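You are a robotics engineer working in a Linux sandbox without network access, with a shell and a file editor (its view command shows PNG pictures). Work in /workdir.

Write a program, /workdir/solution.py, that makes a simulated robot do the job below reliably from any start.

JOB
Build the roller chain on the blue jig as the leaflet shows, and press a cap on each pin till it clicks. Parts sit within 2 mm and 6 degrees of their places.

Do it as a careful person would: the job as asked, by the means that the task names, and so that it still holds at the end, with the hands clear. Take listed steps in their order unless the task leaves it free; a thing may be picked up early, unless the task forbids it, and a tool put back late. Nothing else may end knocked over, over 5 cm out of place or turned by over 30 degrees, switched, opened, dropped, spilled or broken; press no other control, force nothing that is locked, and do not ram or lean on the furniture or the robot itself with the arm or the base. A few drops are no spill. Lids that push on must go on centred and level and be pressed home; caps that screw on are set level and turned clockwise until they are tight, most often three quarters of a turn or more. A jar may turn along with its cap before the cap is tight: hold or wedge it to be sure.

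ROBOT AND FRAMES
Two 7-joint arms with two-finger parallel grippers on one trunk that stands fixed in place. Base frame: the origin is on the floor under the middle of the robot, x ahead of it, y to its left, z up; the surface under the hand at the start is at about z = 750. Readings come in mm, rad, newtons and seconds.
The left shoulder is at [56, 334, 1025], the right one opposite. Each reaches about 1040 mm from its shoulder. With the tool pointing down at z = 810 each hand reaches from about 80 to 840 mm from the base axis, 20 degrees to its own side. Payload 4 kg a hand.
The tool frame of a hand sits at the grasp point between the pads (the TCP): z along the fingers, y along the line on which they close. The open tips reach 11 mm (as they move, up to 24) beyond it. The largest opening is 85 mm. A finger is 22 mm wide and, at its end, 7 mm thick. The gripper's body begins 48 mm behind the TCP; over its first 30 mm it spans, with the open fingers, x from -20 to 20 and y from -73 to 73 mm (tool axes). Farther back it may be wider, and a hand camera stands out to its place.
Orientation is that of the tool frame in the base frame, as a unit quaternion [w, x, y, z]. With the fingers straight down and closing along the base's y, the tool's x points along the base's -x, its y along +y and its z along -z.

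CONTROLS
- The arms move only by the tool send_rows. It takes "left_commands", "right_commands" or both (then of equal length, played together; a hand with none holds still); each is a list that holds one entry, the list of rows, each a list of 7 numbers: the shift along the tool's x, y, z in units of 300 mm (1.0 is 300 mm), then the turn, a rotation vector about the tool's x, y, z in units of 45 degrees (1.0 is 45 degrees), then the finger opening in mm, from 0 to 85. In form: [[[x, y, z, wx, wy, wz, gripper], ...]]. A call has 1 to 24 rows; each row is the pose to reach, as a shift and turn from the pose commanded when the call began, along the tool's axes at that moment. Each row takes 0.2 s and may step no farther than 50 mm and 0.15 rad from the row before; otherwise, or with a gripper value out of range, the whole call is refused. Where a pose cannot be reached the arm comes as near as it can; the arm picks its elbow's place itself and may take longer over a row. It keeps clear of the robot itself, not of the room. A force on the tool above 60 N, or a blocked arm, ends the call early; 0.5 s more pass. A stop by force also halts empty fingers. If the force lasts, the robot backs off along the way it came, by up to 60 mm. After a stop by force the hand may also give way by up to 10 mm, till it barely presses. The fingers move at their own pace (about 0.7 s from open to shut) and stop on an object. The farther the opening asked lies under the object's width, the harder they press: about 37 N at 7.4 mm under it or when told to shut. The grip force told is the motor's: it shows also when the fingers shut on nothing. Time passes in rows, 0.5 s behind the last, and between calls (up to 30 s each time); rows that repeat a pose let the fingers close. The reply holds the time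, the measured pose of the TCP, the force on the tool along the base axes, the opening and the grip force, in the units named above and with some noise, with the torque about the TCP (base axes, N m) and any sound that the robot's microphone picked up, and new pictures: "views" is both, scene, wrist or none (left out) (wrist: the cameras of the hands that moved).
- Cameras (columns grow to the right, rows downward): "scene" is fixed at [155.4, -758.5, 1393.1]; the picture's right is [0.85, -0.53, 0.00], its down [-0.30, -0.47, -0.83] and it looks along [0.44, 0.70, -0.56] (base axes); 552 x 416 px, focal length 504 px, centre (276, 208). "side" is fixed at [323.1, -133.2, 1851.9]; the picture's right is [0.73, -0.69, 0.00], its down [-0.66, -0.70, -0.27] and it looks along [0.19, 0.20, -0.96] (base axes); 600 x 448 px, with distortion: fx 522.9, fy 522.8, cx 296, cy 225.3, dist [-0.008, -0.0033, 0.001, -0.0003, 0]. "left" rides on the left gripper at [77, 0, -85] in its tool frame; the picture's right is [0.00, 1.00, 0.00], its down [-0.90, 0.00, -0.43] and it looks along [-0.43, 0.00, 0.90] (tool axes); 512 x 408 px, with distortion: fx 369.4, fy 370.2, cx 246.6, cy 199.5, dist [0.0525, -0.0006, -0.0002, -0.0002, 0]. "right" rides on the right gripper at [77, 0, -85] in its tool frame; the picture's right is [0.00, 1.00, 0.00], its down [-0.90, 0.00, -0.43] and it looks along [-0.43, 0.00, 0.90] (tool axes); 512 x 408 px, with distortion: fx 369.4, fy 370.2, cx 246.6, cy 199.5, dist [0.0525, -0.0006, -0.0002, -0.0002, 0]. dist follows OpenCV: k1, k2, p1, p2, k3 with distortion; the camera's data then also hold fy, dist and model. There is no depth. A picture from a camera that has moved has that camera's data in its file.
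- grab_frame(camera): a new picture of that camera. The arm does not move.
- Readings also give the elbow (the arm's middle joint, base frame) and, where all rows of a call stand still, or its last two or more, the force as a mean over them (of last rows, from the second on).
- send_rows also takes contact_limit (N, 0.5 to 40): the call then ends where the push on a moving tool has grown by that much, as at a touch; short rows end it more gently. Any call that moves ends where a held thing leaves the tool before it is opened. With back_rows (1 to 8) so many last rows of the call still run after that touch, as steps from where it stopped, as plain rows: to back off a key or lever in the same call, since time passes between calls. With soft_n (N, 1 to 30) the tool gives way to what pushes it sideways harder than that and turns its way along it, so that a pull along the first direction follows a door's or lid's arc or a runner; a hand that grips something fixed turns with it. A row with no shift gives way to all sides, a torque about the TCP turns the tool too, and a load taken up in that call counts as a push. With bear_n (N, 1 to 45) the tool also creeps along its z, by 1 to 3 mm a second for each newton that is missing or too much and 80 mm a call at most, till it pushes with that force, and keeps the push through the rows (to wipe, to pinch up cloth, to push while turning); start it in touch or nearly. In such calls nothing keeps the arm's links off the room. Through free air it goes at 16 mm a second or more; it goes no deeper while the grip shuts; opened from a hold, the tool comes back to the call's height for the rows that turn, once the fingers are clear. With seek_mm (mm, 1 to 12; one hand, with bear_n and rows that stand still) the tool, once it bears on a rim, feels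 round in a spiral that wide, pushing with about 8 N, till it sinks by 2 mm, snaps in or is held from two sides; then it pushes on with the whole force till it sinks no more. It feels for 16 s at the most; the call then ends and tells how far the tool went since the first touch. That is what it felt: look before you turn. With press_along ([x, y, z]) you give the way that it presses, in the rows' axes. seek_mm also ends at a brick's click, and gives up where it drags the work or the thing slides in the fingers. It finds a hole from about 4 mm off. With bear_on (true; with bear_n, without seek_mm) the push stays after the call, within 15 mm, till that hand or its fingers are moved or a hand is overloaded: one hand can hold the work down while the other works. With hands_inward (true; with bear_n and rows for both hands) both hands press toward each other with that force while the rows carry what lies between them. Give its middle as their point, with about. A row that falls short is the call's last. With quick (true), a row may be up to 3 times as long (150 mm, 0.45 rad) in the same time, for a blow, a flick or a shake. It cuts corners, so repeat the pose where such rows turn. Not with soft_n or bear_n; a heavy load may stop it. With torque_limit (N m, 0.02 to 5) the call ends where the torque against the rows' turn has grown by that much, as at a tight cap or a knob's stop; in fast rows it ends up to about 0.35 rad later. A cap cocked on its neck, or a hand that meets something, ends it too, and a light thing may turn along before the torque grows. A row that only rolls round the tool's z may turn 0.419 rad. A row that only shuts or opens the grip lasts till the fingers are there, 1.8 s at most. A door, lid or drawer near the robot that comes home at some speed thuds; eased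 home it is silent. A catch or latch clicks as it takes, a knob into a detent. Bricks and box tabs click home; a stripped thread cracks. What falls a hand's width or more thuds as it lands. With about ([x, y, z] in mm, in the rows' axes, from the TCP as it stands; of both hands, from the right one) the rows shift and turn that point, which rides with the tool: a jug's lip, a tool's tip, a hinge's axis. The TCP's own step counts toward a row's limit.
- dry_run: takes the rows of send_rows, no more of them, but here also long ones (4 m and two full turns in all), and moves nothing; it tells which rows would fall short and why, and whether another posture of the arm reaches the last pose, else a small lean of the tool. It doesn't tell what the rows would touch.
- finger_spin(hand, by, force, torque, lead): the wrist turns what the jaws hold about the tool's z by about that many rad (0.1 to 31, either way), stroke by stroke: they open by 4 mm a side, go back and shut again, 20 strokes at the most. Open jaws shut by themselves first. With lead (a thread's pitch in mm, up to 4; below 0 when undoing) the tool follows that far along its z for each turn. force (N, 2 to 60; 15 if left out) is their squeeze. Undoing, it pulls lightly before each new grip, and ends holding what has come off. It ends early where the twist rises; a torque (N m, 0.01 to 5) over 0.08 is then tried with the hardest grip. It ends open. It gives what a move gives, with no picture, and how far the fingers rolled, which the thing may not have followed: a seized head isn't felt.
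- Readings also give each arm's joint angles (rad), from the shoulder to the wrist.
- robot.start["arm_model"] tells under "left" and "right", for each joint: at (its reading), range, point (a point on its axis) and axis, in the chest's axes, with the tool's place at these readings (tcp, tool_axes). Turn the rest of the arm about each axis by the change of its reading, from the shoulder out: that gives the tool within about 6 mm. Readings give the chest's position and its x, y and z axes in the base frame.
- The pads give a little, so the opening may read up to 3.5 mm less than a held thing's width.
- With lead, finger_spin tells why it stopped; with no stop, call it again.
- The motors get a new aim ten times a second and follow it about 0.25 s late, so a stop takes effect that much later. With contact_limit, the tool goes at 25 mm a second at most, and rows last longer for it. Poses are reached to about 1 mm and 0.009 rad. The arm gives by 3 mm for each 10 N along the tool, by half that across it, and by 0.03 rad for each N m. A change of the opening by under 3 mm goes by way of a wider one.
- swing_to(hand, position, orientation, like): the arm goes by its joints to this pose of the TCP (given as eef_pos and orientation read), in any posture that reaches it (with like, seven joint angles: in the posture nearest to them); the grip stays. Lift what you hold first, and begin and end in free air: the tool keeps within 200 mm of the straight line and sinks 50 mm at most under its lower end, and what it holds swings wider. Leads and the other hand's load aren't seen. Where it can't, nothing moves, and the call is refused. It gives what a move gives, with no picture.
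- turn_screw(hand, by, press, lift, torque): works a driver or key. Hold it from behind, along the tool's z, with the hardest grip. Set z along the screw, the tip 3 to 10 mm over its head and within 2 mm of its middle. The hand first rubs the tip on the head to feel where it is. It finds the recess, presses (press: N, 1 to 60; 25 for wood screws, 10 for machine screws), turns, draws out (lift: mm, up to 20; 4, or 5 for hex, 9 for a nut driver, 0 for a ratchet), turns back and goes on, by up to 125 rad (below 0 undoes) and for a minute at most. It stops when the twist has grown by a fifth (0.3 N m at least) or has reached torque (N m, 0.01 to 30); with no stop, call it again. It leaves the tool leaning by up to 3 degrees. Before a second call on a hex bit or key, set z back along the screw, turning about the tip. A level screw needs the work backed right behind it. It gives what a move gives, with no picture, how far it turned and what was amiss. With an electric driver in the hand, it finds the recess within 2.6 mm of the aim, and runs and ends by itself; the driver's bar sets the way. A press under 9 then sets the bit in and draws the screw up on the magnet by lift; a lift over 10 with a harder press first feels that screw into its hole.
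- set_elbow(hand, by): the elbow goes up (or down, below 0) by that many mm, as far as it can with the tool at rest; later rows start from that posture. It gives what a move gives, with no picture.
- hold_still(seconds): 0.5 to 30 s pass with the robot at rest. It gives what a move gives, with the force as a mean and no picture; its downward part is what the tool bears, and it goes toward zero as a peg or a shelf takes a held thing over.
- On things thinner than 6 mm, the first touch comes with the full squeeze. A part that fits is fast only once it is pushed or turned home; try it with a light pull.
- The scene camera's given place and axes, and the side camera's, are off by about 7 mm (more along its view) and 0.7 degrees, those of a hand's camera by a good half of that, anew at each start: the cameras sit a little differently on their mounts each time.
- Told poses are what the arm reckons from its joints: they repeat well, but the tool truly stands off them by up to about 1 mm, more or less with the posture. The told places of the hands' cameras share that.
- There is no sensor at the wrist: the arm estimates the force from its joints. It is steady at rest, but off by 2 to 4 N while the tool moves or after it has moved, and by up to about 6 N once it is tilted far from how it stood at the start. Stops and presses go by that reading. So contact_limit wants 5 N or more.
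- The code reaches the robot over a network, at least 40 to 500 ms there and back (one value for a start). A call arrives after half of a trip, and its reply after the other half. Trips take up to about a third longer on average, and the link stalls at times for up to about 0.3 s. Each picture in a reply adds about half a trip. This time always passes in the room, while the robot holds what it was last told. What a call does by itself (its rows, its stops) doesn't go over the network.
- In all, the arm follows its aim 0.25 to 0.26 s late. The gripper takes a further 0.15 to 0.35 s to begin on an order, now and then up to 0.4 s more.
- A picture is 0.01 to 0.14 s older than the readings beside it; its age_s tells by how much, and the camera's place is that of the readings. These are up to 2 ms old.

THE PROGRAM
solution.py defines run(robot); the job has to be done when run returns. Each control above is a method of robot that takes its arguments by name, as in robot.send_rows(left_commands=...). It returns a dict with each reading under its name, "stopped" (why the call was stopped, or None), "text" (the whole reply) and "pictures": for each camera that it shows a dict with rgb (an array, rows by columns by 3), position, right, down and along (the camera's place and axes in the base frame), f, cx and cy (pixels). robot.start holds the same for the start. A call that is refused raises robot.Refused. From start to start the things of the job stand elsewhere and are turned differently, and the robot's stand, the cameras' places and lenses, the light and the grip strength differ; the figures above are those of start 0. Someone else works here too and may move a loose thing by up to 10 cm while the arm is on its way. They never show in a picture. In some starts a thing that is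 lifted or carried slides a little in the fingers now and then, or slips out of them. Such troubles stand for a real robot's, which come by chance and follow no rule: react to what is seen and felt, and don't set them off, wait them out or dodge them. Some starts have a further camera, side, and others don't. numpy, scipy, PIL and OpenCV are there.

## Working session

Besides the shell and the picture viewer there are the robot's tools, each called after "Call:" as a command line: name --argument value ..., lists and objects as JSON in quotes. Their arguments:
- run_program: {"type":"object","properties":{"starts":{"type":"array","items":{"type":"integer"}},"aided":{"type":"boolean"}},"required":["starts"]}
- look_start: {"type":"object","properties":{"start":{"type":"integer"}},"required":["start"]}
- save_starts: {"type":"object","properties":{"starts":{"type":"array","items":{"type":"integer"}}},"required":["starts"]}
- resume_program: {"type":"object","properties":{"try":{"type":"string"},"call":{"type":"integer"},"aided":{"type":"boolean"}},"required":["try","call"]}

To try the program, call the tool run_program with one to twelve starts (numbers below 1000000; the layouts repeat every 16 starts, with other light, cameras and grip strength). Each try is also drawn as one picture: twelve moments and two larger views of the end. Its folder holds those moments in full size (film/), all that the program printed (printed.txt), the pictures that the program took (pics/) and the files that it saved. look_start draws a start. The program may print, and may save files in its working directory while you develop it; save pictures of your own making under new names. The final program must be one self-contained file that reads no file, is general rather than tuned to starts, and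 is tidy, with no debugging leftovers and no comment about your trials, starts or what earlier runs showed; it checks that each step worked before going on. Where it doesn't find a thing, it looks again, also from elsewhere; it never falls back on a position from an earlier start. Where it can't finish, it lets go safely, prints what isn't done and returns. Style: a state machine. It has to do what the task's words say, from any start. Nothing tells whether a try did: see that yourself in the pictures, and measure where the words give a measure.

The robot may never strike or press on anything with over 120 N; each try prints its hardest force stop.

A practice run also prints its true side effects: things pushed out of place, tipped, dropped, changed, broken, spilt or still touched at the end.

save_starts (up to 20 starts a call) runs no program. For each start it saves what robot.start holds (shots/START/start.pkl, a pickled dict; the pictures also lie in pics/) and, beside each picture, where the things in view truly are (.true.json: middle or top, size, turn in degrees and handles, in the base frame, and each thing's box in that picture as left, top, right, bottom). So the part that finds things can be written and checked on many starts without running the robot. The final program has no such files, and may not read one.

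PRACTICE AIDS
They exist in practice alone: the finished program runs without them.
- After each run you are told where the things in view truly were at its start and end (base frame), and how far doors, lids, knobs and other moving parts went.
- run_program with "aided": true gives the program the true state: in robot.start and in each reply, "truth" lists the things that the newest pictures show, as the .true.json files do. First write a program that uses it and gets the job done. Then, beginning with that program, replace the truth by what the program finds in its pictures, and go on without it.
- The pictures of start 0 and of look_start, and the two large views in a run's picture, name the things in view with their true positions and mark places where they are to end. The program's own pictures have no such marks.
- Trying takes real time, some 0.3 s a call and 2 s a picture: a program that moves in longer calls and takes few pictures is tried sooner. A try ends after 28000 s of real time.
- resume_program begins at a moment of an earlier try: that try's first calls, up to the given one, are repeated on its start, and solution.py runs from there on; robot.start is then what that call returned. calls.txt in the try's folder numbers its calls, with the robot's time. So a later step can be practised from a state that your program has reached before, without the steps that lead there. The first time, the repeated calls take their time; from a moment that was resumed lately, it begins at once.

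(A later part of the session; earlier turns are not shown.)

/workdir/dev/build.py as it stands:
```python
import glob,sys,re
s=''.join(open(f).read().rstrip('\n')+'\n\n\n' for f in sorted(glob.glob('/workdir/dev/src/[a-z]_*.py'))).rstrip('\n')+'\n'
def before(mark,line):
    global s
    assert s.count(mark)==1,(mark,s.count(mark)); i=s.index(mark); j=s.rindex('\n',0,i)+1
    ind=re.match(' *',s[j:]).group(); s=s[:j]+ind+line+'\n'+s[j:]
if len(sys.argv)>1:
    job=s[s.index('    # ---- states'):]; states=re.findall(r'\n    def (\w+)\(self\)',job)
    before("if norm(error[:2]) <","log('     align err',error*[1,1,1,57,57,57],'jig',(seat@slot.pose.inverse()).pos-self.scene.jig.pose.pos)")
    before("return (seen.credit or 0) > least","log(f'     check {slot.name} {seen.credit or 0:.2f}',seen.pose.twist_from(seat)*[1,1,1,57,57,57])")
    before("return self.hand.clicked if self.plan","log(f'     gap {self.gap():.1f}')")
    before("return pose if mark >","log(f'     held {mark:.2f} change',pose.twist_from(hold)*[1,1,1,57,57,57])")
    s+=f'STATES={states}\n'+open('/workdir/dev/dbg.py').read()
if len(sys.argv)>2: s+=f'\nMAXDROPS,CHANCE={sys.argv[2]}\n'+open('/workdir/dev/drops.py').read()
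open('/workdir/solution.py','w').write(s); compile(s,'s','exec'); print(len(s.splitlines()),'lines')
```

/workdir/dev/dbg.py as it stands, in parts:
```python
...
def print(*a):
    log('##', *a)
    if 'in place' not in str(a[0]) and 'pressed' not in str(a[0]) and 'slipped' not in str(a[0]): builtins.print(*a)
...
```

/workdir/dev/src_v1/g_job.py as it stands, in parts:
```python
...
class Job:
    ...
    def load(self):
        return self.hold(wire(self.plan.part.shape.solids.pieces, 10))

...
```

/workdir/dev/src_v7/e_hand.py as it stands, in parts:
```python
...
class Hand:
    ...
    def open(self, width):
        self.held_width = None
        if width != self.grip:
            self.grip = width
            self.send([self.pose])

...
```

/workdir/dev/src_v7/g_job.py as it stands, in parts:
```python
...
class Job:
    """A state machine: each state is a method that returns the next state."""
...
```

View /workdir/pics/a.png

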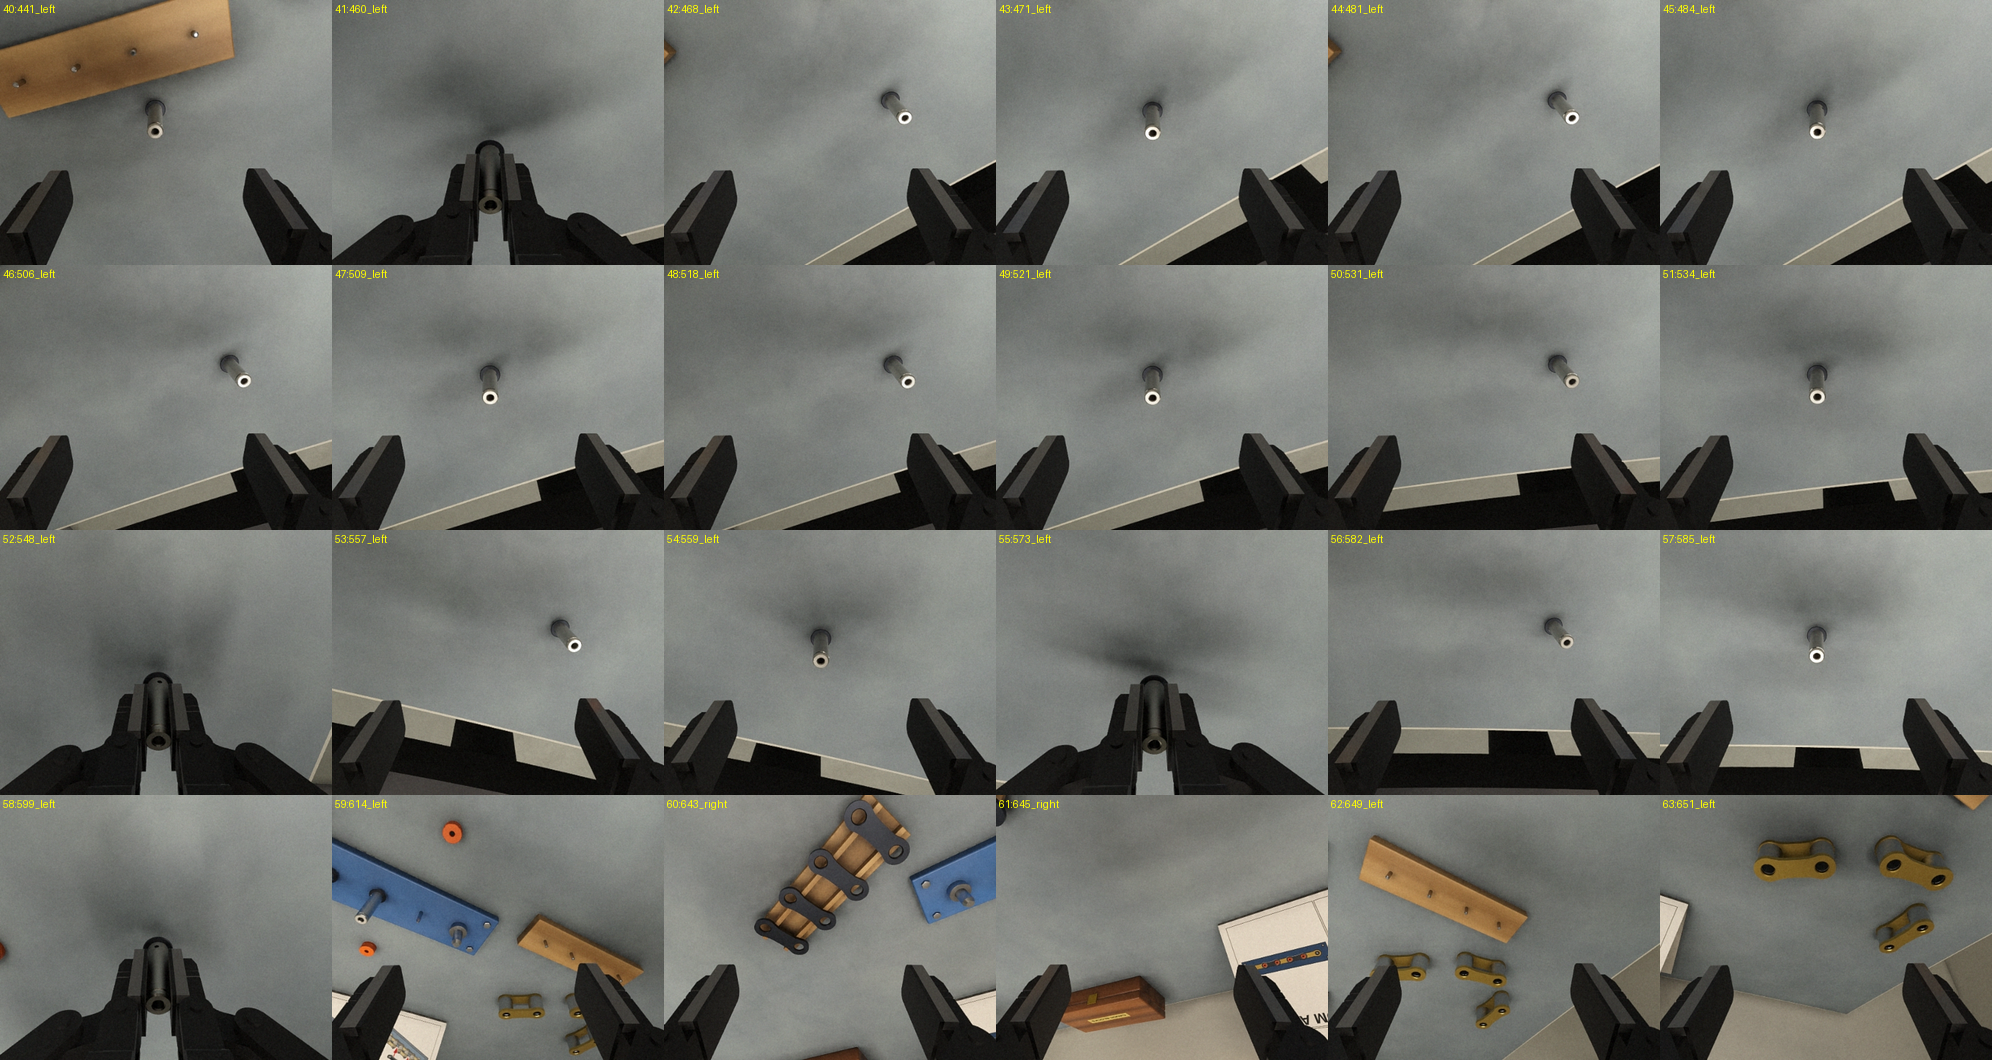

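```bash
cd /workdir/runs/030_start55; sed -n 1,420p calls.txt | awk '{printf "%s:%s ", $1,substr($4,1,3)}' | sed 's/:sen//g'; echo; cat > /workdir/solution.py <<'EOF'
import numpy as np
def run(robot):
    s=robot.start
    print(s['text'][:1500])
    for h in('left','right'):
        m=s['arm_model'][h]
        print(h,{k:np.round(v,2).tolist() for k,v in m.items()})
    r=robot.set_elbow(hand='right',by=200.); print(r['text'])
    r=robot.set_elbow(hand='right',by=-60.); print(r['text'])
    r=robot.set_elbow(hand='right',by=200.); print(r['text'])
    raise SystemExit('probe')
EOF
```

```text
1 2:set 3 4:gra 5 6:gra 7 8:gra 9 10:gra 11 12:gra 13 14 15:gra 16 17:gra 18 19:gra 20 21:gra 22 23:gra 24 25:gra 26 27:gra 28 29:gra 30 31:gra 32 33 34:gra 35:set 36 37:set 38 39:set 40 41:set 42 43:set 44 45:set 46 47:set 48 49:set 50 51:set 52 53:set 54 55 56:gra 57 58 59:gra 60 61 62:gra 63 64:set 65 66:set 67 68:set 69 70:set 71 72:set 73 74:set 75 76:set 77 78:set 79 80:set 81 82:set 83 84:gra 85:set 86 87:gra 88 89:set 90 91 92 93:set 94 95:set 96 97:set 98 99:set 100 101:set 102 103:set 104 105:set 106 107:set 108 109:set 110 111:set 112 113:set 114 115:set 116 117:set 118 119:set 120 121:set 122 123:set 124 125:set 126 127:set 128 129:set 130 131:set 132 133:set 134 135:set 136 137:set 138 139:set 140 141:set 142 143:gra 144 145 146 147 148:set 149 150 151:gra 152 153:gra 154 155 156 157 158 159:gra 160 161:gra 162 163 164 165 166 167:gra 168 169:set 170 171 172:gra 173 174:gra 175 176 177 178 179 180:set 181 182:set 183 184:set 185 186:set 187 188:set 189 190:set 191 192:set 193 194:set 195 196:set 197 198:set 199 200:set 201 202:set 203 204:set 205 206:set 207 208:set 209 210:set 211 212:set 213 214:set 215 216:set 217 218:set 219 220:set 221 222:set 223 224:set 225 226:set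 227 228:set 229 230:set 231 232:set 233 234:set 235 236:set 237 238:set 239 240:set 241 242:set 243 244:set 245 246:set 247 248:set 249 250:set 251 252:set 253 254:set 255 256:set 257 258:set 259 260:set 261 262:set 263 264:set 265 266:set 267 268:set 269 270:set 271 272:set 273 274:set 275 276:set 277 278:set 279 280:set 281 282:set 283 284:set 285 286:set 287 288:set 289 290:set 291 292:set 293 294:set 295 296:set 297 298:set 299 300:set 301 302:set 303 304:set 305 306:set 307 308:set 309 310:set 311 312:set 313 314:set 315 316:set 317 318:set 319 320:set 321 322:set 323 324:set 325 326:set 327 328:set 329 330:set 331 332:set 333 334:set 335 336:set 337 338:set 339 340:set 341 342:set 343 344:set 345 346:set 347 348:gra 349 350 351 352 353:set 354 355 356:gra 357 358:gra 359 360 361 362 363 364:gra 365 366:gra 367 368 369 370 371 372:gra 373 374:gra 375 376:gra 377 378 379 380 381 382:gra 383 384:gra 385 386 387 388 389 390:gra 391 392 393 394:gra 395 396:gra 397 398 399 400 401 402:set 403 404:set 405 406:set 407 408:set 409 410:set 411 412:set 413 414:gra 415 416 417 418 419:set 420 
```

Call:
resume_program --try "030_start57" --call 45

```text
start 57: the program crashed; ended at 103 s after 0 calls; force stops 0; side effects: none; picture: runs/031_start57/film.png
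truly, at the start (base frame, mm): chain pin middle [748.0, 76.0, 774.0], turned 86.0 degrees; outer plate middle [567.0, -370.0, 770.0], turned -5.0 degrees; chain pin middle [452.0, 129.0, 774.0], turned 170.0 degrees; outer plate middle [562.0, -423.0, 770.0], turned -5.0 degrees; chain pin middle [534.0, 44.0, 774.0], turned 157.0 degrees; outer plate middle [558.0, -477.0, 770.0], turned -5.0 degrees; chain pin middle [712.0, -78.0, 774.0], turned 16.0 degrees; outer plate middle [554.0, -531.0, 770.0], turned -5.0 degrees; roller link middle [471.0, -180.0, 765.0], turned -17.0 degrees; roller link middle [679.0, 34.0, 765.0], turned -56.0 degrees; roller link middle [769.0, 180.0, 765.0], turned 116.0 degrees; retaining cap middle [382.0, -38.0, 755.0], turned -127.0 degrees; retaining cap middle [380.0, -407.0, 755.0], turned 119.0 degrees; retaining cap middle [656.0, -375.0, 755.0], turned -60.0 degrees; retaining cap middle [630.0, -463.0, 755.0], turned 126.0 degrees; pin stand middle [550.0, 160.0, 763.0], turned -90.0 degrees
truly, at the end (base frame, mm): chain pin middle [748.0, 76.0, 774.0], turned 86.0 degrees; outer plate middle [567.0, -370.0, 770.0], turned -5.0 degrees; chain pin middle [452.0, 129.0, 774.0], turned 170.0 degrees; outer plate middle [562.0, -423.0, 770.0], turned -5.0 degrees; chain pin middle [534.0, 44.0, 774.0], turned 157.0 degrees; outer plate middle [558.0, -477.0, 770.0], turned -5.0 degrees; chain pin middle [712.0, -78.0, 774.0], turned 16.0 degrees; outer plate middle [554.0, -531.0, 770.0], turned -5.0 degrees; roller link middle [471.0, -180.0, 765.0], turned -17.0 degrees; roller link middle [679.0, 34.0, 765.0], turned -56.0 degrees; roller link middle [769.0, 180.0, 765.0], turned 116.0 degrees; retaining cap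 middle [382.0, -38.0, 755.0], turned -127.0 degrees; retaining cap middle [380.0, -407.0, 755.0], turned 119.0 degrees; retaining cap middle [656.0, -375.0, 755.0], turned -60.0 degrees; retaining cap middle [630.0, -463.0, 755.0], turned 126.0 degrees; leaflet middle [896.0, -121.0, 883.0], turned -94.0 degrees
t: 102.5
left_eef_pos: [400.7, 469.4, 1039.1]
left_orientation: [0.001, 0.866, -0.499, -0.002]
left_contact_force: [2.8, -0.5, -0.8]
left_torque: [0.01, 0.4, 0.04]
left_opening: 85.2
left_finger_force: 0.1
left_joint angles: [-0.056, 0.162, 0.398, 1.714, -0.063, 1.283, 1.511]
left_elbow: [129.9, 339.8, 1440.0]
right_eef_pos: [702.6, -96.3, 871.8]
right_orientation: [-0.008, 0.989, 0.129, 0.071]
right_contact_force: [0.0, 0.9, 0.6]
right_torque: [-0.11, -0.05, 0.0]
right_opening: 85.2
right_finger_force: 0.0
right_joint angles: [3.063, -1.293, 1.665, 0.963, 1.375, 1.538, -0.621]
right_elbow: [462.9, -349.8, 1146.0]
right hand out of reach, approached as far as the arm can: row 2 (row 2: joint 1 at its end (1 is at the shoulder); short by 17.0 mm and 0.0 rad)
right joints allow a turn about the tool's z of: [2.443, -3.665]
chest position: [-0.0, -0.0, 1024.6]
chest axes: [[1.0, 0.0, 0.0], [0.0, 1.0, 0.0], [0.0, 0.0, 1.0]]
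Traceback (most recent call last):
  File "solution.py", line 7, in run
    print(h,{k:np.round(v,2).tolist() for k,v in m.items()})
               ~~~~~~~~^^^^^
numpy._core._exceptions._UFuncOutputCastingError: Cannot cast ufunc 'multiply' output from dtype('float64') to dtype('bool') with casting rule 'same_kind'
```

```bash
cd /workdir/dev; python3 - <<'EOF'
import pickle,numpy as np
np.set_printoptions(suppress=True,precision=3,linewidth=200)
s=pickle.load(open('/workdir/shots/0/start.pkl','rb'))
for h in('left','right'):
    for k,v in s['arm_model'][h].items(): print(h,k,v)
import glob
for d in sorted(glob.glob('/workdir/shots/*'),key=lambda d:int(d.split('/')[-1])):
    s=pickle.load(open(d+'/start.pkl','rb')); print(d[15:],s['left_joint angles'],s['right_joint angles'],s['chest position'],s['arm_model']['left']['point'][1])
EOF
grep -n "op{L" dbg.py | cut -c1-80; sed -i "s/ F{np.round(L\[h + '_contact_force'\]).astype(int)}\"/ F{np.round(L[h + '_contact_force']).astype(int)} q{np.round(L[h + '_joint angles'], 2).tolist()}\"/" dbg.py; grep -c "joint angles" dbg.py
```

```text
left at [-0.72623, 0.40753, -1.20288, 1.44827, 0.37909, 1.5399, 2.68205]
left range [[-3.05433, 3.05433], [-2.19911, 2.19911], [-3.05433, 3.05433], [0.03491, 2.53073], [-3.05433, 3.05433], [-2.04204, 2.04204], [-3.05433, 3.05433]]
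left point [[60.0, 330.0, -128.4], [56.4, 334.0, 0.0], [114.5, 394.2, 193.1], [174.3, 444.2, 388.7], [358.6, 346.6, 384.9], [453.5, 299.6, 381.8], [453.6, 299.3, 214.4]]
left axis [[0.0, 0.0, -1.0], [-0.6641, 0.7476, 0.0], [0.2964, 0.2632, 0.9181], [0.4016, 0.8378, -0.3699], [0.8963, -0.4425, -0.0293], [0.4427, 0.8967, 0.0], [0.0015, -0.0007, -1.0]]
left slides [False, False, False, False, False, False, False]
left tcp [453.8, 299.2, 72.3]
left tool_axes [[-1.0, -0.0009, -0.0015], [-0.0009, 1.0, -0.0007], [0.0015, -0.0007, -1.0]]
right at [0.09163, 0.38345, -0.62151, 1.40342, 0.22044, 1.42576, 2.43107]
right range [[-3.05433, 3.05433], [-2.19911, 2.19911], [-3.05433, 3.05433], [0.03491, 2.53073], [-3.05433, 3.05433], [-2.04204, 2.04204], [-3.05433, 3.05433]]
right point [[60.0, -330.0, -128.4], [60.5, -335.4, 0.0], [139.5, -334.5, 195.1], [213.9, -322.5, 391.6], [366.3, -183.1, 362.7], [445.7, -114.6, 347.3], [445.2, -114.4, 179.8]]
right axis [[0.0, 0.0, 1.0], [-0.0915, 0.9958, 0.0], [-0.3726, -0.0342, -0.9274], [-0.6121, 0.7602, 0.2178], [-0.7499, -0.6454, 0.1454], [-0.6522, 0.7581, 0.0016], [0.0018, -0.0006, 1.0]]
right slides [False, False, False, False, False, False, False]
right tcp [445.0, -114.3, 37.8]
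right tool_axes [[-1.0, 0.0002, 0.0018], [0.0002, 1.0, 0.0006], [-0.0018, 0.0006, -1.0]]
0 [-0.726, 0.408, -1.203, 1.449, 0.379, 1.539, 2.683] [0.091, 0.384, -0.621, 1.403, 0.22, 1.426, 2.431] [0.1, 0.0, 1025.0] [56.4, 334.0, 0.0]
1 [0.106, 0.323, -0.515, 1.428, 0.159, 1.431, 2.519] [-0.749, 0.675, -1.491, 1.606, 0.675, 1.494, 2.36] [0.0, -0.1, 1024.7] [60.6, 335.3, 0.0]
2 [0.094, 0.291, -0.497, 1.382, 0.138, 1.503, 2.559] [-0.419, 0.328, -1.061, 1.564, 0.288, 1.419, 2.478] [-0.1, 0.1, 1024.7] [60.5, 335.3, 0.0]
3 [0.276, 0.62, -0.445, 1.059, 0.253, 1.513, 2.482] [-0.77, 0.604, -1.473, 1.534, 0.6, 1.546, 2.443] [0.1, -0.1, 1024.9] [61.5, 335.2, 0.0]
4 [-0.089, 0.522, -0.686, 1.382, 0.328, 1.354, 2.539] [-0.276, 0.274, -0.869, 1.463, 0.208, 1.499, 2.552] [0.0, 0.1, 1024.8] [59.5, 335.4, 0.0]
5 [-0.653, 0.457, -1.496, 1.499, 0.456, 1.602, 2.325] [-0.25, 0.26, -0.824, 1.449, 0.19, 1.513, 2.573] [0.1, 0.0, 1024.7] [56.7, 334.3, 0.0]
6 [-0.099, 0.365, -0.454, 1.478, 0.161, 1.333, 2.777] [-0.339, 0.559, -0.974, 1.494, 0.468, 1.339, 2.47] [-0.1, -0.1, 1024.9] [59.5, 335.3, 0.0]
7 [-0.62, 0.466, -1.119, 1.573, 0.426, 1.37, 2.599] [-0.175, 0.297, -0.801, 1.44, 0.213, 1.494, 2.524] [0.1, 0.0, 1024.8] [56.9, 334.4, 0.0]
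8 [-0.059, 0.367, -0.75, 1.487, 0.251, 1.386, 2.438] [-0.325, 0.529, -0.934, 1.478, 0.431, 1.347, 2.505] [-0.1, 0.1, 1024.9] [59.7, 335.4, 0.0]
9 [0.412, 0.403, -0.271, 1.25, 0.106, 1.503, 2.473] [-0.841, 0.6, -1.527, 1.546, 0.6, 1.564, 2.461] [0.0, -0.1, 1025.0] [62.2, 334.9, 0.0]
10 [0.759, 0.41, 1.197, 1.548, -0.384, 1.445, -2.684] [-0.126, 0.323, -0.773, 1.471, 0.225, 1.438, 2.491] [-0.0, 0.1, 1024.9] [63.7, 333.9, 0.0]
11 [0.169, 0.339, -0.468, 1.4, 0.152, 1.44, 2.506] [-0.464, 0.559, -1.152, 1.442, 0.508, 1.464, 2.461] [0.0, -0.1, 1024.7] [60.9, 335.3, 0.0]
12 [-0.169, 0.295, -0.778, 1.482, 0.206, 1.45, 2.529] [-0.471, 0.49, -1.056, 1.459, 0.426, 1.438, 2.553] [-0.1, 0.1, 1024.8] [59.1, 335.3, 0.0]
13 [-0.157, 0.183, -0.602, 1.518, 0.103, 1.471, 2.695] [0.187, 0.346, -0.466, 1.361, 0.154, 1.47, 2.498] [0.1, -0.1, 1024.9] [59.2, 335.3, 0.0]
14 [-0.098, 0.354, -0.429, 1.492, 0.15, 1.326, 2.796] [-0.44, 0.517, -1.079, 1.419, 0.452, 1.47, 2.513] [0.1, -0.1, 1024.7] [59.5, 335.3, 0.0]
15 [-0.206, 0.487, -0.808, 1.342, 0.349, 1.456, 2.56] [0.009, 0.37, -0.67, 1.497, 0.232, 1.356, 2.447] [-0.2, 0.1, 1024.9] [58.9, 335.3, 0.0]
32:            log(f"  {_N[0]} t{L['t']:.0f} {n[:4]} {h[0]} {fp(Pose(L[h + '_eef
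1
```

```bash
cd /workdir/dev; python3 build.py dev; cat >> ../solution.py <<'EOF'
def _stop(s): raise SystemExit('probe')
Job.choose = _stop
EOF
```

```text
1869 lines
```

Call:
run_program --starts '[55,57,53,54]'

```text
start 55: the program crashed; ended at 147 s after 81 calls; force stops 0; side effects: none; picture: runs/032_start55/film.png
truly, at the start (base frame, mm): chain pin middle [547.0, 236.0, 774.0], turned -116.0 degrees; outer plate middle [538.0, -218.0, 770.0], turned 21.0 degrees; chain pin middle [707.0, 146.0, 774.0], turned -72.0 degrees; outer plate middle [557.0, -269.0, 770.0], turned 21.0 degrees; chain pin middle [586.0, 76.0, 774.0], turned -39.0 degrees; outer plate middle [576.0, -319.0, 770.0], turned 21.0 degrees; chain pin middle [509.0, 90.0, 774.0], turned -157.0 degrees; outer plate middle [595.0, -370.0, 770.0], turned 21.0 degrees; roller link middle [763.0, 414.0, 765.0], turned -8.0 degrees; roller link middle [684.0, 349.0, 765.0], turned 100.0 degrees; roller link middle [736.0, 247.0, 765.0], turned 123.0 degrees; retaining cap middle [738.0, -93.0, 755.0], turned -131.0 degrees; retaining cap middle [537.0, 29.0, 755.0], turned -74.0 degrees; retaining cap middle [582.0, -92.0, 755.0], turned 138.0 degrees; retaining cap middle [740.0, -6.0, 755.0], turned -75.0 degrees; plate rest middle [566.0, -294.0, 759.0], turned -69.0 degrees
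truly, at the end (base frame, mm): chain pin middle [547.0, 236.0, 774.0], turned -116.0 degrees; outer plate middle [538.0, -218.0, 770.0], turned 21.0 degrees; chain pin middle [707.0, 146.0, 774.0], turned -72.0 degrees; outer plate middle [557.0, -269.0, 770.0], turned 21.0 degrees; chain pin middle [586.0, 76.0, 774.0], turned -39.0 degrees; outer plate middle [576.0, -319.0, 770.0], turned 21.0 degrees; chain pin middle [509.0, 90.0, 774.0], turned -157.0 degrees; outer plate middle [595.0, -370.0, 770.0], turned 21.0 degrees; roller link middle [763.0, 414.0, 765.0], turned -8.0 degrees; roller link middle [684.0, 349.0, 765.0], turned 100.0 degrees; roller link middle [736.0, 247.0, 765.0], turned 123.0 degrees; retaining cap middle [738.0, -93.0, 755.0], turned -131.0 degrees; retaining cap middle [537.0, 29.0, 755.0], turned -74.0 degrees; retaining cap middle [582.0, -92.0, 755.0], turned 138.0 degrees; retaining cap middle [740.0, -6.0, 755.0], turned -75.0 degrees; pin stand middle [600.0, 260.0, 763.0], turned -90.0 degrees
probe

start 57: the program crashed; ended at 79 s after 41 calls; force stops 0; side effects: none; picture: runs/032_start57/film.png
truly, at the start (base frame, mm): chain pin middle [748.0, 76.0, 774.0], turned 86.0 degrees; outer plate middle [567.0, -370.0, 770.0], turned -5.0 degrees; chain pin middle [452.0, 129.0, 774.0], turned 170.0 degrees; outer plate middle [562.0, -423.0, 770.0], turned -5.0 degrees; chain pin middle [534.0, 44.0, 774.0], turned 157.0 degrees; outer plate middle [558.0, -477.0, 770.0], turned -5.0 degrees; chain pin middle [712.0, -78.0, 774.0], turned 16.0 degrees; outer plate middle [554.0, -531.0, 770.0], turned -5.0 degrees; roller link middle [471.0, -180.0, 765.0], turned -17.0 degrees; roller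 link middle [679.0, 34.0, 765.0], turned -56.0 degrees; roller link middle [769.0, 180.0, 765.0], turned 116.0 degrees; retaining cap middle [382.0, -38.0, 755.0], turned -127.0 degrees; retaining cap middle [380.0, -407.0, 755.0], turned 119.0 degrees; retaining cap middle [656.0, -375.0, 755.0], turned -60.0 degrees; retaining cap middle [630.0, -463.0, 755.0], turned 126.0 degrees; pin stand middle [550.0, 160.0, 763.0], turned -90.0 degrees
truly, at the end (base frame, mm): chain pin middle [748.0, 76.0, 774.0], turned 86.0 degrees; outer plate middle [567.0, -370.0, 770.0], turned -5.0 degrees; chain pin middle [452.0, 129.0, 774.0], turned 170.0 degrees; outer plate middle [562.0, -423.0, 770.0], turned -5.0 degrees; chain pin middle [534.0, 44.0, 774.0], turned 157.0 degrees; outer plate middle [558.0, -477.0, 770.0], turned -5.0 degrees; chain pin middle [712.0, -78.0, 774.0], turned 16.0 degrees; outer plate middle [554.0, -531.0, 770.0], turned -5.0 degrees; roller link middle [471.0, -180.0, 765.0], turned -17.0 degrees; roller link middle [679.0, 34.0, 765.0], turned -56.0 degrees; roller link middle [769.0, 180.0, 765.0], turned 116.0 degrees; retaining cap middle [382.0, -38.0, 755.0], turned -127.0 degrees; retaining cap middle [380.0, -407.0, 755.0], turned 119.0 degrees; retaining cap middle [656.0, -375.0, 755.0], turned -60.0 degrees; retaining cap middle [630.0, -463.0, 755.0], turned 126.0 degrees; pin stand middle [550.0, 160.0, 763.0], turned -90.0 degrees
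probe

start 53: the program crashed; ended at 76 s after 39 calls; force stops 0; side effects: none; picture: runs/032_start53/film.png
truly, at the start (base frame, mm): chain pin middle [506.0, 245.0, 774.0], turned 156.0 degrees; outer plate middle [549.0, -257.0, 770.0], turned 9.0 degrees; chain pin middle [807.0, 235.0, 774.0], turned -17.0 degrees; outer plate middle [557.0, -311.0, 770.0], turned 9.0 degrees; chain pin middle [649.0, 104.0, 786.0], turned -164.0 degrees; outer plate middle [565.0, -364.0, 770.0], turned 9.0 degrees; chain pin middle [746.0, 170.0, 774.0], turned -1.0 degrees; outer plate middle [573.0, -417.0, 770.0], turned 9.0 degrees; roller link middle [713.0, 380.0, 765.0], turned 122.0 degrees; roller link middle [531.0, -21.0, 765.0], turned -56.0 degrees; roller link middle [771.0, -21.0, 765.0], turned 161.0 degrees; retaining cap middle [761.0, -120.0, 755.0], turned -120.0 degrees; retaining cap middle [805.0, 129.0, 755.0], turned -63.0 degrees; retaining cap middle [722.0, -307.0, 755.0], turned -34.0 degrees; retaining cap middle [733.0, -262.0, 755.0], turned 54.0 degrees; pin stand middle [600.0, 310.0, 763.0], turned -90.0 degrees
truly, at the end (base frame, mm): chain pin middle [506.0, 245.0, 774.0], turned 156.0 degrees; outer plate middle [549.0, -257.0, 770.0], turned 9.0 degrees; chain pin middle [807.0, 235.0, 774.0], turned -17.0 degrees; outer plate middle [557.0, -311.0, 770.0], turned 9.0 degrees; chain pin middle [649.0, 104.0, 786.0], turned -164.0 degrees; outer plate middle [565.0, -364.0, 770.0], turned 9.0 degrees; chain pin middle [746.0, 170.0, 774.0], turned -1.0 degrees; outer plate middle [573.0, -417.0, 770.0], turned 9.0 degrees; roller link middle [713.0, 380.0, 765.0], turned 122.0 degrees; roller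 link middle [531.0, -21.0, 765.0], turned -56.0 degrees; roller link middle [771.0, -21.0, 765.0], turned 161.0 degrees; retaining cap middle [761.0, -120.0, 755.0], turned -120.0 degrees; retaining cap middle [805.0, 129.0, 755.0], turned -63.0 degrees; retaining cap middle [722.0, -307.0, 755.0], turned -34.0 degrees; retaining cap middle [733.0, -262.0, 755.0], turned 54.0 degrees; pin stand middle [600.0, 310.0, 763.0], turned -90.0 degrees
probe

start 54: the program crashed; ended at 74 s after 39 calls; force stops 0; side effects: none; picture: runs/032_start54/film.png
truly, at the start (base frame, mm): chain pin middle [606.0, 142.0, 774.0], turned -127.0 degrees; outer plate middle [494.0, -190.0, 770.0], turned -33.0 degrees; chain pin middle [632.0, 212.0, 774.0], turned 76.0 degrees; outer plate middle [465.0, -236.0, 770.0], turned -33.0 degrees; chain pin middle [594.0, 236.0, 774.0], turned 99.0 degrees; outer plate middle [436.0, -281.0, 770.0], turned -33.0 degrees; chain pin middle [680.0, -53.0, 774.0], turned -67.0 degrees; outer plate middle [406.0, -327.0, 770.0], turned -33.0 degrees; roller link middle [560.0, 449.0, 765.0], turned 17.0 degrees; roller link middle [652.0, 344.0, 765.0], turned -92.0 degrees; roller link middle [450.0, -1.0, 765.0], turned -107.0 degrees; retaining cap middle [512.0, 24.0, 755.0], turned -3.0 degrees; retaining cap middle [727.0, -144.0, 755.0], turned 2.0 degrees; retaining cap middle [612.0, -411.0, 755.0], turned -110.0 degrees; retaining cap middle [674.0, -134.0, 755.0], turned -25.0 degrees; plate rest middle [450.0, -258.0, 759.0], turned -123.0 degrees
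truly, at the end (base frame, mm): chain pin middle [606.0, 142.0, 774.0], turned -127.0 degrees; outer plate middle [494.0, -190.0, 770.0], turned -33.0 degrees; chain pin middle [632.0, 212.0, 774.0], turned 76.0 degrees; outer plate middle [465.0, -236.0, 770.0], turned -33.0 degrees; chain pin middle [594.0, 236.0, 774.0], turned 99.0 degrees; outer plate middle [436.0, -281.0, 770.0], turned -33.0 degrees; chain pin middle [680.0, -53.0, 774.0], turned -67.0 degrees; outer plate middle [406.0, -327.0, 770.0], turned -33.0 degrees; roller link middle [560.0, 449.0, 765.0], turned 17.0 degrees; roller link middle [652.0, 344.0, 765.0], turned -92.0 degrees; roller link middle [450.0, -1.0, 765.0], turned -107.0 degrees; retaining cap middle [512.0, 24.0, 755.0], turned -3.0 degrees; retaining cap middle [727.0, -144.0, 755.0], turned 2.0 degrees; retaining cap middle [612.0, -411.0, 755.0], turned -110.0 degrees; retaining cap middle [674.0, -134.0, 755.0], turned -25.0 degrees; pin stand middle [550.0, 260.0, 763.0], turned -90.0 degrees
probe
```

```bash
cd /workdir/runs; for s in 55 57; do echo == $s; grep -E " (send|set_) " 032_start$s/log.txt | sed -E 's/ op[0-9.]+ F\[[^]]*\]//; s/ +/ /g' | cut -c1-200 | head -$([ $s = 55 ] && echo 24 || echo 30); done; echo == 53;  grep -E " (send|set_) " 032_start53/log.txt | sed -E 's/ op[0-9.]+ F\[[^]]*\]//; s/ +/ /g' | cut -c1-120
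```

```text
== 55
 1 t4 send r [ 399.2 -470.5 1039.4] [-120. -0. -0.] q[-0.7, 0.18, -0.36, 1.7, 0.06, 1.28, 1.37] 
 2 t7 set_ l [ 466. 280.1 1093.2] [0. 0. 0.] q[2.63, -0.28, 2.35, 1.46, 0.2, 1.48, 2.87] by73.56220112865412 
 3 t9 send l [ 399.3 390.4 1049.3] [15. 0. -0.] q[2.13, -0.12, 2.28, 1.77, 0.09, 1.3, 3.0] 
 5 t11 send l [ 400.2 129. 1048.4] [ 0. -0. 1.] q[2.85, -0.35, 2.07, 1.62, 0.32, 1.37, 2.32] 
 7 t14 send l [ 620. 131.1 1020.4] [-0. 10. -0.] q[3.04, -0.72, 2.24, 1.16, 0.65, 1.36, 2.42] 
 9 t17 send l [ 619.4 389. 1020. ] [15. 10. -0.] q[2.52, -0.63, 2.24, 1.31, 0.57, 1.27, 2.61] 
 11 t20 send l [ 559.9 470.3 1020. ] [75. 0. -0.] q[2.47, -0.58, 2.49, 1.26, 0.35, 1.41, 1.89] 
 13 t23 send l [ 399.9 469.3 1040.5] [121. -0. 0.] q[2.21, -0.17, 2.58, 1.72, 0.09, 1.28, 1.38] 
 14 t26 send r [ 400.5 -389.6 1049.8] [-15. 0. -0.] q[-0.72, 0.14, -0.62, 1.72, 0.09, 1.3, 2.95] 
 16 t30 send r [ 400.3 -131.2 1051.2] [ 0. -0. 0.] q[-0.13, 0.33, -0.89, 1.58, 0.25, 1.36, 2.36] 
 18 t33 send r [ 619.7 -130.5 1020.6] [-0. 10. -0.] q[0.03, 0.69, -0.73, 1.12, 0.55, 1.34, 2.45] 
 20 t36 send r [ 620.8 -387.7 1019.3] [-15. 10. 0.] q[-0.47, 0.6, -0.7, 1.27, 0.46, 1.25, 2.66] 
 22 t40 send r [ 559.6 -470.6 1020. ] [-75. 0. -0.] q[-0.53, 0.57, -0.46, 1.23, 0.25, 1.4, 1.92] 
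 24 t48 send r [632.2 -42.3 956.7] [-90. -12. -0.] q[0.2, 0.85, -0.44, 0.92, 0.13, 1.32, 1.07] 
 26 t52 send r [625.3 -79.5 879. ] [-150. -0. 0.] q[0.37, 0.88, -0.1, 1.04, 0.08, 1.22, 0.06] 
 28 t56 send r [637. -48.2 916.6] [120. 0. -0.] q[0.54, 0.91, 0.25, 0.85, -0.2, 1.4, -1.4] 
 30 t59 send r [ 612.1 -105.7 840.9] [-180. 0. -0.] q[0.38, 0.86, 0.0, 1.2, 0.0, 1.08, -0.38] 
 32 t63 send r [ 397.7 -468.8 1040.1] [-120. 0. 0.] q[-0.68, 0.17, -0.35, 1.7, 0.06, 1.28, 1.37] 
 33 t66 send l [632.7 -14.5 943.9] [ 90. -24. 0.] q[3.06, -1.06, 1.99, 1.03, 0.62, 1.23, 0.81] 
 35 t68 set_ l [632.9 -13.7 943.6] [ 90. -24. 0.] q[3.06, -1.05, 1.99, 1.03, 0.62, 1.22, 0.81] by71.54216199294842 left hand out of reach, approached as far as the arm can: row 1
 36 t70 send l [629.9 -11.6 936.8] [ 96. -19. 0.] q[3.06, -1.22, 1.59, 1.05, 1.1, 1.43, 0.48] left hand out of reach, approached as far as the arm can: row 2 (row 2: joint 1 at its end (1 is at the sh
 37 t71 set_ l [630.2 -11.7 937.1] [ 96. -19. -0.] q[3.06, -1.18, 1.67, 1.05, 1.02, 1.38, 0.51] by139.47187790496014 left hand out of reach, approached as far as the arm can: row 1
 38 t72 send l [629.7 -10.7 936.3] [ 96. -19. 0.] q[3.06, -1.21, 1.62, 1.06, 1.08, 1.41, 0.48] left hand out of reach, approached as far as the arm can: row 1 (row 1: joint 1 at its end (1 is at the s
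 39 t73 set_ l [629.9 -10.7 936.5] [ 96. -19. 0.] q[3.06, -1.21, 1.62, 1.06, 1.08, 1.41, 0.48] by133.8064359059233 left hand out of reach, approached as far as the arm can: row 1
== 57
 1 t2 set_ r [ 427.9 -335.7 1063.4] [0. 0. 0.] q[2.21, -0.22, 2.09, 1.67, 0.2, 1.36, 2.98] by90.952296806905 
 2 t7 send r [ 399.7 -470.3 1039.8] [-120. 0. -0.] q[2.1, -0.18, 2.44, 1.72, 0.13, 1.28, 1.35] 
 3 t10 send l [ 400.4 390.1 1050.2] [15. -0. 0.] q[-0.16, 0.1, 0.02, 1.74, -0.0, 1.31, 3.06] 
 5 t12 send l [ 399.6 128.9 1049.8] [-0. 0. 0.] q[0.3, 0.23, -0.3, 1.6, 0.08, 1.33, 2.53] 
 7 t15 send l [ 620.9 130.9 1019.4] [ 0. 10. -0.] q[0.26, 0.61, -0.21, 1.13, 0.19, 1.26, 2.67] 
 9 t17 send l [ 619.2 390.5 1019.9] [15. 10. -0.] q[-0.18, 0.51, -0.13, 1.29, 0.11, 1.18, 2.91] 
 11 t20 send l [ 560. 469.7 1020.4] [75. 0. 0.] q[-0.22, 0.52, 0.09, 1.24, -0.04, 1.38, 2.14] 
 13 t23 send l [ 399.6 470. 1040.1] [120. -0. -0.] q[-0.2, 0.15, 0.24, 1.72, -0.04, 1.28, 1.49] 
 14 t26 send r [ 399.8 -389.7 1050.8] [-15. 0. 0.] q[2.01, -0.13, 2.13, 1.77, 0.12, 1.3, 2.97] 
 16 t30 send r [ 399.8 -131.5 1049.3] [-0. 0. -0.] q[2.82, -0.35, 2.04, 1.63, 0.32, 1.36, 2.32] 
 18 t33 send r [ 619.3 -127.9 1020.2] [ 0. 10. 0.] q[3.04, -0.73, 2.22, 1.16, 0.67, 1.38, 2.41] 
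 20 t36 send r [ 619.6 -388. 1019.1] [-15. 10. 0.] q[2.52, -0.63, 2.23, 1.32, 0.58, 1.27, 2.6] 
 22 t39 send r [ 560.6 -470.3 1020.9] [-75. 0. 0.] q[2.45, -0.59, 2.45, 1.26, 0.37, 1.42, 1.87] 
 24 t46 send r [584.2 -92.3 955.6] [-90. -0. -0.] q[3.06, -0.94, 1.98, 1.15, 0.83, 1.52, 0.66] 
 26 t50 send r [ 574.4 -171.5 879.2] [-150. -0. -0.] q[2.91, -0.87, 2.21, 1.44, 0.72, 1.19, -0.28] 
 28 t53 send r [ 582.6 -137.7 916.6] [120. -0. -0.] q[3.04, -0.82, 2.32, 1.31, 0.6, 1.27, -1.78] 
 30 t56 send r [ 559.8 -197.1 841.3] [180. 0. 0.] q[2.81, -0.94, 2.11, 1.56, 0.87, 1.15, -0.9] 
 32 t59 set_ r [ 560. -196.8 841.7] [180. 0. 0.] q[3.06, -0.75, 2.64, 1.55, 0.42, 0.95, -0.56] by70.1765393139467 
 33 t62 send r [ 399.6 -470. 1040.1] [-120. -0. 0.] q[1.68, -0.5, 1.61, 1.74, 0.5, 1.4, 0.9] 
 34 t66 send l [ 582.2 -102. 942.4] [ 90. -24. 0.] q[0.46, 0.83, -0.16, 1.03, -0.26, 1.09, 1.11] 
 36 t69 send l [554.9 -89.9 873.8] [150. -12. 0.] q[0.87, 0.81, 0.29, 1.24, -0.23, 0.91, -0.04] 
 38 t75 send l [ 582.9 -101.4 911.1] [-90. 12. -0.] q[0.83, 0.95, 0.6, 0.89, -0.68, 1.35, -1.91] 
 40 t79 send l [561.1 -76.2 841.1] [-180. -0. 0.] q[0.82, 0.99, 0.35, 0.96, -0.3, 1.24, -0.52] 
== 53
 1 t4 send r [ 399.7 -470.8 1039.9] [-120. 0. 0.] q[-0.68, 0.18, -0.34, 1.7, 0.06, 1.28, 1.37] 
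 2 t7 send l [ 401. 389.3 1050.1] [15. 0. -0.] q[-0.72, 0.14, -0.62, 1.72, 0.08, 1.3, 2.96] 
 4 t10 send l [ 399.7 131.3 1050.1] [ 0. -0. -0.] q[-0.09, 0.31, -0.83, 1.58, 0.23, 1.35, 2.37] 
 6 t13 send l [ 619.2 128.4 1020.3] [-0. 10. 0.] q[0.05, 0.68, -0.69, 1.12, 0.52, 1.34, 2.47] 
 8 t16 send l [ 620.3 389.5 1019.2] [15. 10. 0.] q[-0.45, 0.59, -0.66, 1.27, 0.44, 1.24, 2.68] 
 10 t19 send l [ 559.4 469.7 1019.9] [75. -0. -0.] q[-0.51, 0.56, -0.42, 1.23, 0.22, 1.4, 1.94] 
 12 t22 send l [ 400. 470.9 1039.3] [120. -0. -0.] q[-0.63, 0.17, -0.27, 1.7, 0.05, 1.27, 1.39] 
 13 t26 send r [ 399.5 -389.5 1050.4] [-15. -0. 0.] q[-0.76, 0.14, -0.67, 1.72, 0.09, 1.31, 2.96] 
 15 t29 send r [ 401.2 -130.7 1049.8] [-0. -0. -0.] q[-0.11, 0.33, -0.86, 1.57, 0.25, 1.36, 2.35] 
 17 t31 send r [ 620.4 -128.8 1020.9] [ 0. 10. 0.] q[0.03, 0.69, -0.72, 1.11, 0.54, 1.35, 2.46] 
 19 t34 send r [ 620.1 -388.1 1019.9] [-15. 10. -0.] q[-0.47, 0.59, -0.69, 1.28, 0.45, 1.24, 2.66] 
 21 t37 send r [ 559.9 -470.8 1020.8] [-75. -0. 0.] q[-0.52, 0.57, -0.45, 1.22, 0.23, 1.41, 1.93] 
 23 t45 send r [632.7 13.4 953.2] [-90. -12. -0.] q[0.31, 0.92, -0.41, 0.79, 0.15, 1.36, 1.0] 
 25 t48 send r [626.6 -23.3 879.1] [-150. -0. 0.] q[0.46, 0.95, -0.1, 0.9, 0.09, 1.3, -0.02] 
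 27 t53 send r [635.6 -27.7 912.2] [90. 12. 1.] q[0.48, 0.87, 0.22, 0.97, -0.39, 1.27, -1.81] 
 29 t57 send r [614.5 -49.9 840.7] [-180. -0. 0.] q[0.46, 0.92, -0.02, 1.09, 0.02, 1.14, -0.47] 
 31 t61 send r [ 397.1 -469.6 1038.5] [-120. -0. -0.] q[-0.53, 0.16, -0.15, 1.71, 0.02, 1.27, 1.42] 
 32 t64 send l [635.8 3.6 954.2] [ 90. -12. 0.] q[0.26, 0.92, -0.47, 0.81, 0.19, 1.36, 1.0] 
 34 t68 send l [627.7 43.9 878.7] [150. -0. 0.] q[0.39, 0.93, -0.19, 0.94, 0.16, 1.28, -0.03] 
 36 t72 send l [634.1 44.4 912.4] [-90. 12. -0.] q[0.44, 0.84, 0.16, 1.02, -0.34, 1.24, -1.8] 
 38 t76 send l [613. 68.8 840.9] [180. -0. -0.] q[0.4, 0.9, -0.09, 1.13, 0.08, 1.12, -0.48] 
```

Call:
save_starts --starts '[55,57,200,201,202,203,204,205,206,207,208,209,210,211,212,213,214,215,216,217]'

```text
shots/55: start.pkl, pics/000_scene.true.json, pics/000_right.true.json, pics/000_left.true.json, pics/000_side.true.json
shots/57: start.pkl, pics/000_scene.true.json, pics/000_right.true.json, pics/000_left.true.json, pics/000_side.true.json
shots/200: start.pkl, pics/000_scene.true.json, pics/000_right.true.json, pics/000_left.true.json, pics/000_side.true.json
shots/201: start.pkl, pics/000_scene.true.json, pics/000_right.true.json, pics/000_left.true.json, pics/000_side.true.json
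shots/202: start.pkl, pics/000_scene.true.json, pics/000_right.true.json, pics/000_left.true.json, pics/000_side.true.json
shots/203: start.pkl, pics/000_scene.true.json, pics/000_right.true.json, pics/000_left.true.json, pics/000_side.true.json
shots/204: start.pkl, pics/000_scene.true.json, pics/000_right.true.json, pics/000_left.true.json, pics/000_side.true.json
shots/205: start.pkl, pics/000_scene.true.json, pics/000_right.true.json, pics/000_left.true.json, pics/000_side.true.json
shots/206: start.pkl, pics/000_scene.true.json, pics/000_right.true.json, pics/000_left.true.json, pics/000_side.true.json
shots/207: start.pkl, pics/000_scene.true.json, pics/000_right.true.json, pics/000_left.true.json, pics/000_side.true.json
shots/208: start.pkl, pics/000_scene.true.json, pics/000_right.true.json, pics/000_left.true.json, pics/000_side.true.json
shots/209: start.pkl, pics/000_scene.true.json, pics/000_right.true.json, pics/000_left.true.json, pics/000_side.true.json
shots/210: start.pkl, pics/000_scene.true.json, pics/000_right.true.json, pics/000_left.true.json, pics/000_side.true.json
shots/211: start.pkl, pics/000_scene.true.json, pics/000_right.true.json, pics/000_left.true.json, pics/000_side.true.json
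shots/212: start.pkl, pics/000_scene.true.json, pics/000_right.true.json, pics/000_left.true.json, pics/000_side.true.json
shots/213: start.pkl, pics/000_scene.true.json, pics/000_right.true.json, pics/000_left.true.json, pics/000_side.true.json
shots/214: start.pkl, pics/000_scene.true.json, pics/000_right.true.json, pics/000_left.true.json, pics/000_side.true.json
shots/215: start.pkl, pics/000_scene.true.json, pics/000_right.true.json, pics/000_left.true.json, pics/000_side.true.json
shots/216: start.pkl, pics/000_scene.true.json, pics/000_right.true.json, pics/000_left.true.json, pics/000_side.true.json
shots/217: start.pkl, pics/000_scene.true.json, pics/000_right.true.json, pics/000_left.true.json, pics/000_side.true.json
```

Call:
save_starts --starts '[218,219,220,221,222,223,224,225,226,227,228,229,230,231,232,233,234,235,236,237]'

```text
shots/218: start.pkl, pics/000_scene.true.json, pics/000_right.true.json, pics/000_left.true.json, pics/000_side.true.json
shots/219: start.pkl, pics/000_scene.true.json, pics/000_right.true.json, pics/000_left.true.json, pics/000_side.true.json
shots/220: start.pkl, pics/000_scene.true.json, pics/000_right.true.json, pics/000_left.true.json, pics/000_side.true.json
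shots/221: start.pkl, pics/000_scene.true.json, pics/000_right.true.json, pics/000_left.true.json, pics/000_side.true.json
shots/222: start.pkl, pics/000_scene.true.json, pics/000_right.true.json, pics/000_left.true.json, pics/000_side.true.json
shots/223: start.pkl, pics/000_scene.true.json, pics/000_right.true.json, pics/000_left.true.json, pics/000_side.true.json
shots/224: start.pkl, pics/000_scene.true.json, pics/000_right.true.json, pics/000_left.true.json, pics/000_side.true.json
shots/225: start.pkl, pics/000_scene.true.json, pics/000_right.true.json, pics/000_left.true.json, pics/000_side.true.json
shots/226: start.pkl, pics/000_scene.true.json, pics/000_right.true.json, pics/000_left.true.json, pics/000_side.true.json
shots/227: start.pkl, pics/000_scene.true.json, pics/000_right.true.json, pics/000_left.true.json, pics/000_side.true.json
shots/228: start.pkl, pics/000_scene.true.json, pics/000_right.true.json, pics/000_left.true.json, pics/000_side.true.json
shots/229: start.pkl, pics/000_scene.true.json, pics/000_right.true.json, pics/000_left.true.json, pics/000_side.true.json
shots/230: start.pkl, pics/000_scene.true.json, pics/000_right.true.json, pics/000_left.true.json, pics/000_side.true.json
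shots/231: start.pkl, pics/000_scene.true.json, pics/000_right.true.json, pics/000_left.true.json, pics/000_side.true.json
shots/232: start.pkl, pics/000_scene.true.json, pics/000_right.true.json, pics/000_left.true.json, pics/000_side.true.json
shots/233: start.pkl, pics/000_scene.true.json, pics/000_right.true.json, pics/000_left.true.json, pics/000_side.true.json
shots/234: start.pkl, pics/000_scene.true.json, pics/000_right.true.json, pics/000_left.true.json, pics/000_side.true.json
shots/235: start.pkl, pics/000_scene.true.json, pics/000_right.true.json, pics/000_left.true.json, pics/000_side.true.json
shots/236: start.pkl, pics/000_scene.true.json, pics/000_right.true.json, pics/000_left.true.json, pics/000_side.true.json
shots/237: start.pkl, pics/000_scene.true.json, pics/000_right.true.json, pics/000_left.true.json, pics/000_side.true.json
```

Call:
save_starts --starts '[238,239,240,241,242,243,244,245,246,247,248,249,250,251,252,253,254,255,256,257]'

```text
shots/238: start.pkl, pics/000_scene.true.json, pics/000_right.true.json, pics/000_left.true.json, pics/000_side.true.json
shots/239: start.pkl, pics/000_scene.true.json, pics/000_right.true.json, pics/000_left.true.json, pics/000_side.true.json
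shots/240: start.pkl, pics/000_scene.true.json, pics/000_right.true.json, pics/000_left.true.json, pics/000_side.true.json
shots/241: start.pkl, pics/000_scene.true.json, pics/000_right.true.json, pics/000_left.true.json, pics/000_side.true.json
shots/242: start.pkl, pics/000_scene.true.json, pics/000_right.true.json, pics/000_left.true.json, pics/000_side.true.json
shots/243: start.pkl, pics/000_scene.true.json, pics/000_right.true.json, pics/000_left.true.json, pics/000_side.true.json
shots/244: start.pkl, pics/000_scene.true.json, pics/000_right.true.json, pics/000_left.true.json, pics/000_side.true.json
shots/245: start.pkl, pics/000_scene.true.json, pics/000_right.true.json, pics/000_left.true.json, pics/000_side.true.json
shots/246: start.pkl, pics/000_scene.true.json, pics/000_right.true.json, pics/000_left.true.json, pics/000_side.true.json
shots/247: start.pkl, pics/000_scene.true.json, pics/000_right.true.json, pics/000_left.true.json, pics/000_side.true.json
shots/248: start.pkl, pics/000_scene.true.json, pics/000_right.true.json, pics/000_left.true.json, pics/000_side.true.json
shots/249: start.pkl, pics/000_scene.true.json, pics/000_right.true.json, pics/000_left.true.json, pics/000_side.true.json
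shots/250: start.pkl, pics/000_scene.true.json, pics/000_right.true.json, pics/000_left.true.json, pics/000_side.true.json
shots/251: start.pkl, pics/000_scene.true.json, pics/000_right.true.json, pics/000_left.true.json, pics/000_side.true.json
shots/252: start.pkl, pics/000_scene.true.json, pics/000_right.true.json, pics/000_left.true.json, pics/000_side.true.json
shots/253: start.pkl, pics/000_scene.true.json, pics/000_right.true.json, pics/000_left.true.json, pics/000_side.true.json
shots/254: start.pkl, pics/000_scene.true.json, pics/000_right.true.json, pics/000_left.true.json, pics/000_side.true.json
shots/255: start.pkl, pics/000_scene.true.json, pics/000_right.true.json, pics/000_left.true.json, pics/000_side.true.json
shots/256: start.pkl, pics/000_scene.true.json, pics/000_right.true.json, pics/000_left.true.json, pics/000_side.true.json
shots/257: start.pkl, pics/000_scene.true.json, pics/000_right.true.json, pics/000_left.true.json, pics/000_side.true.json
```

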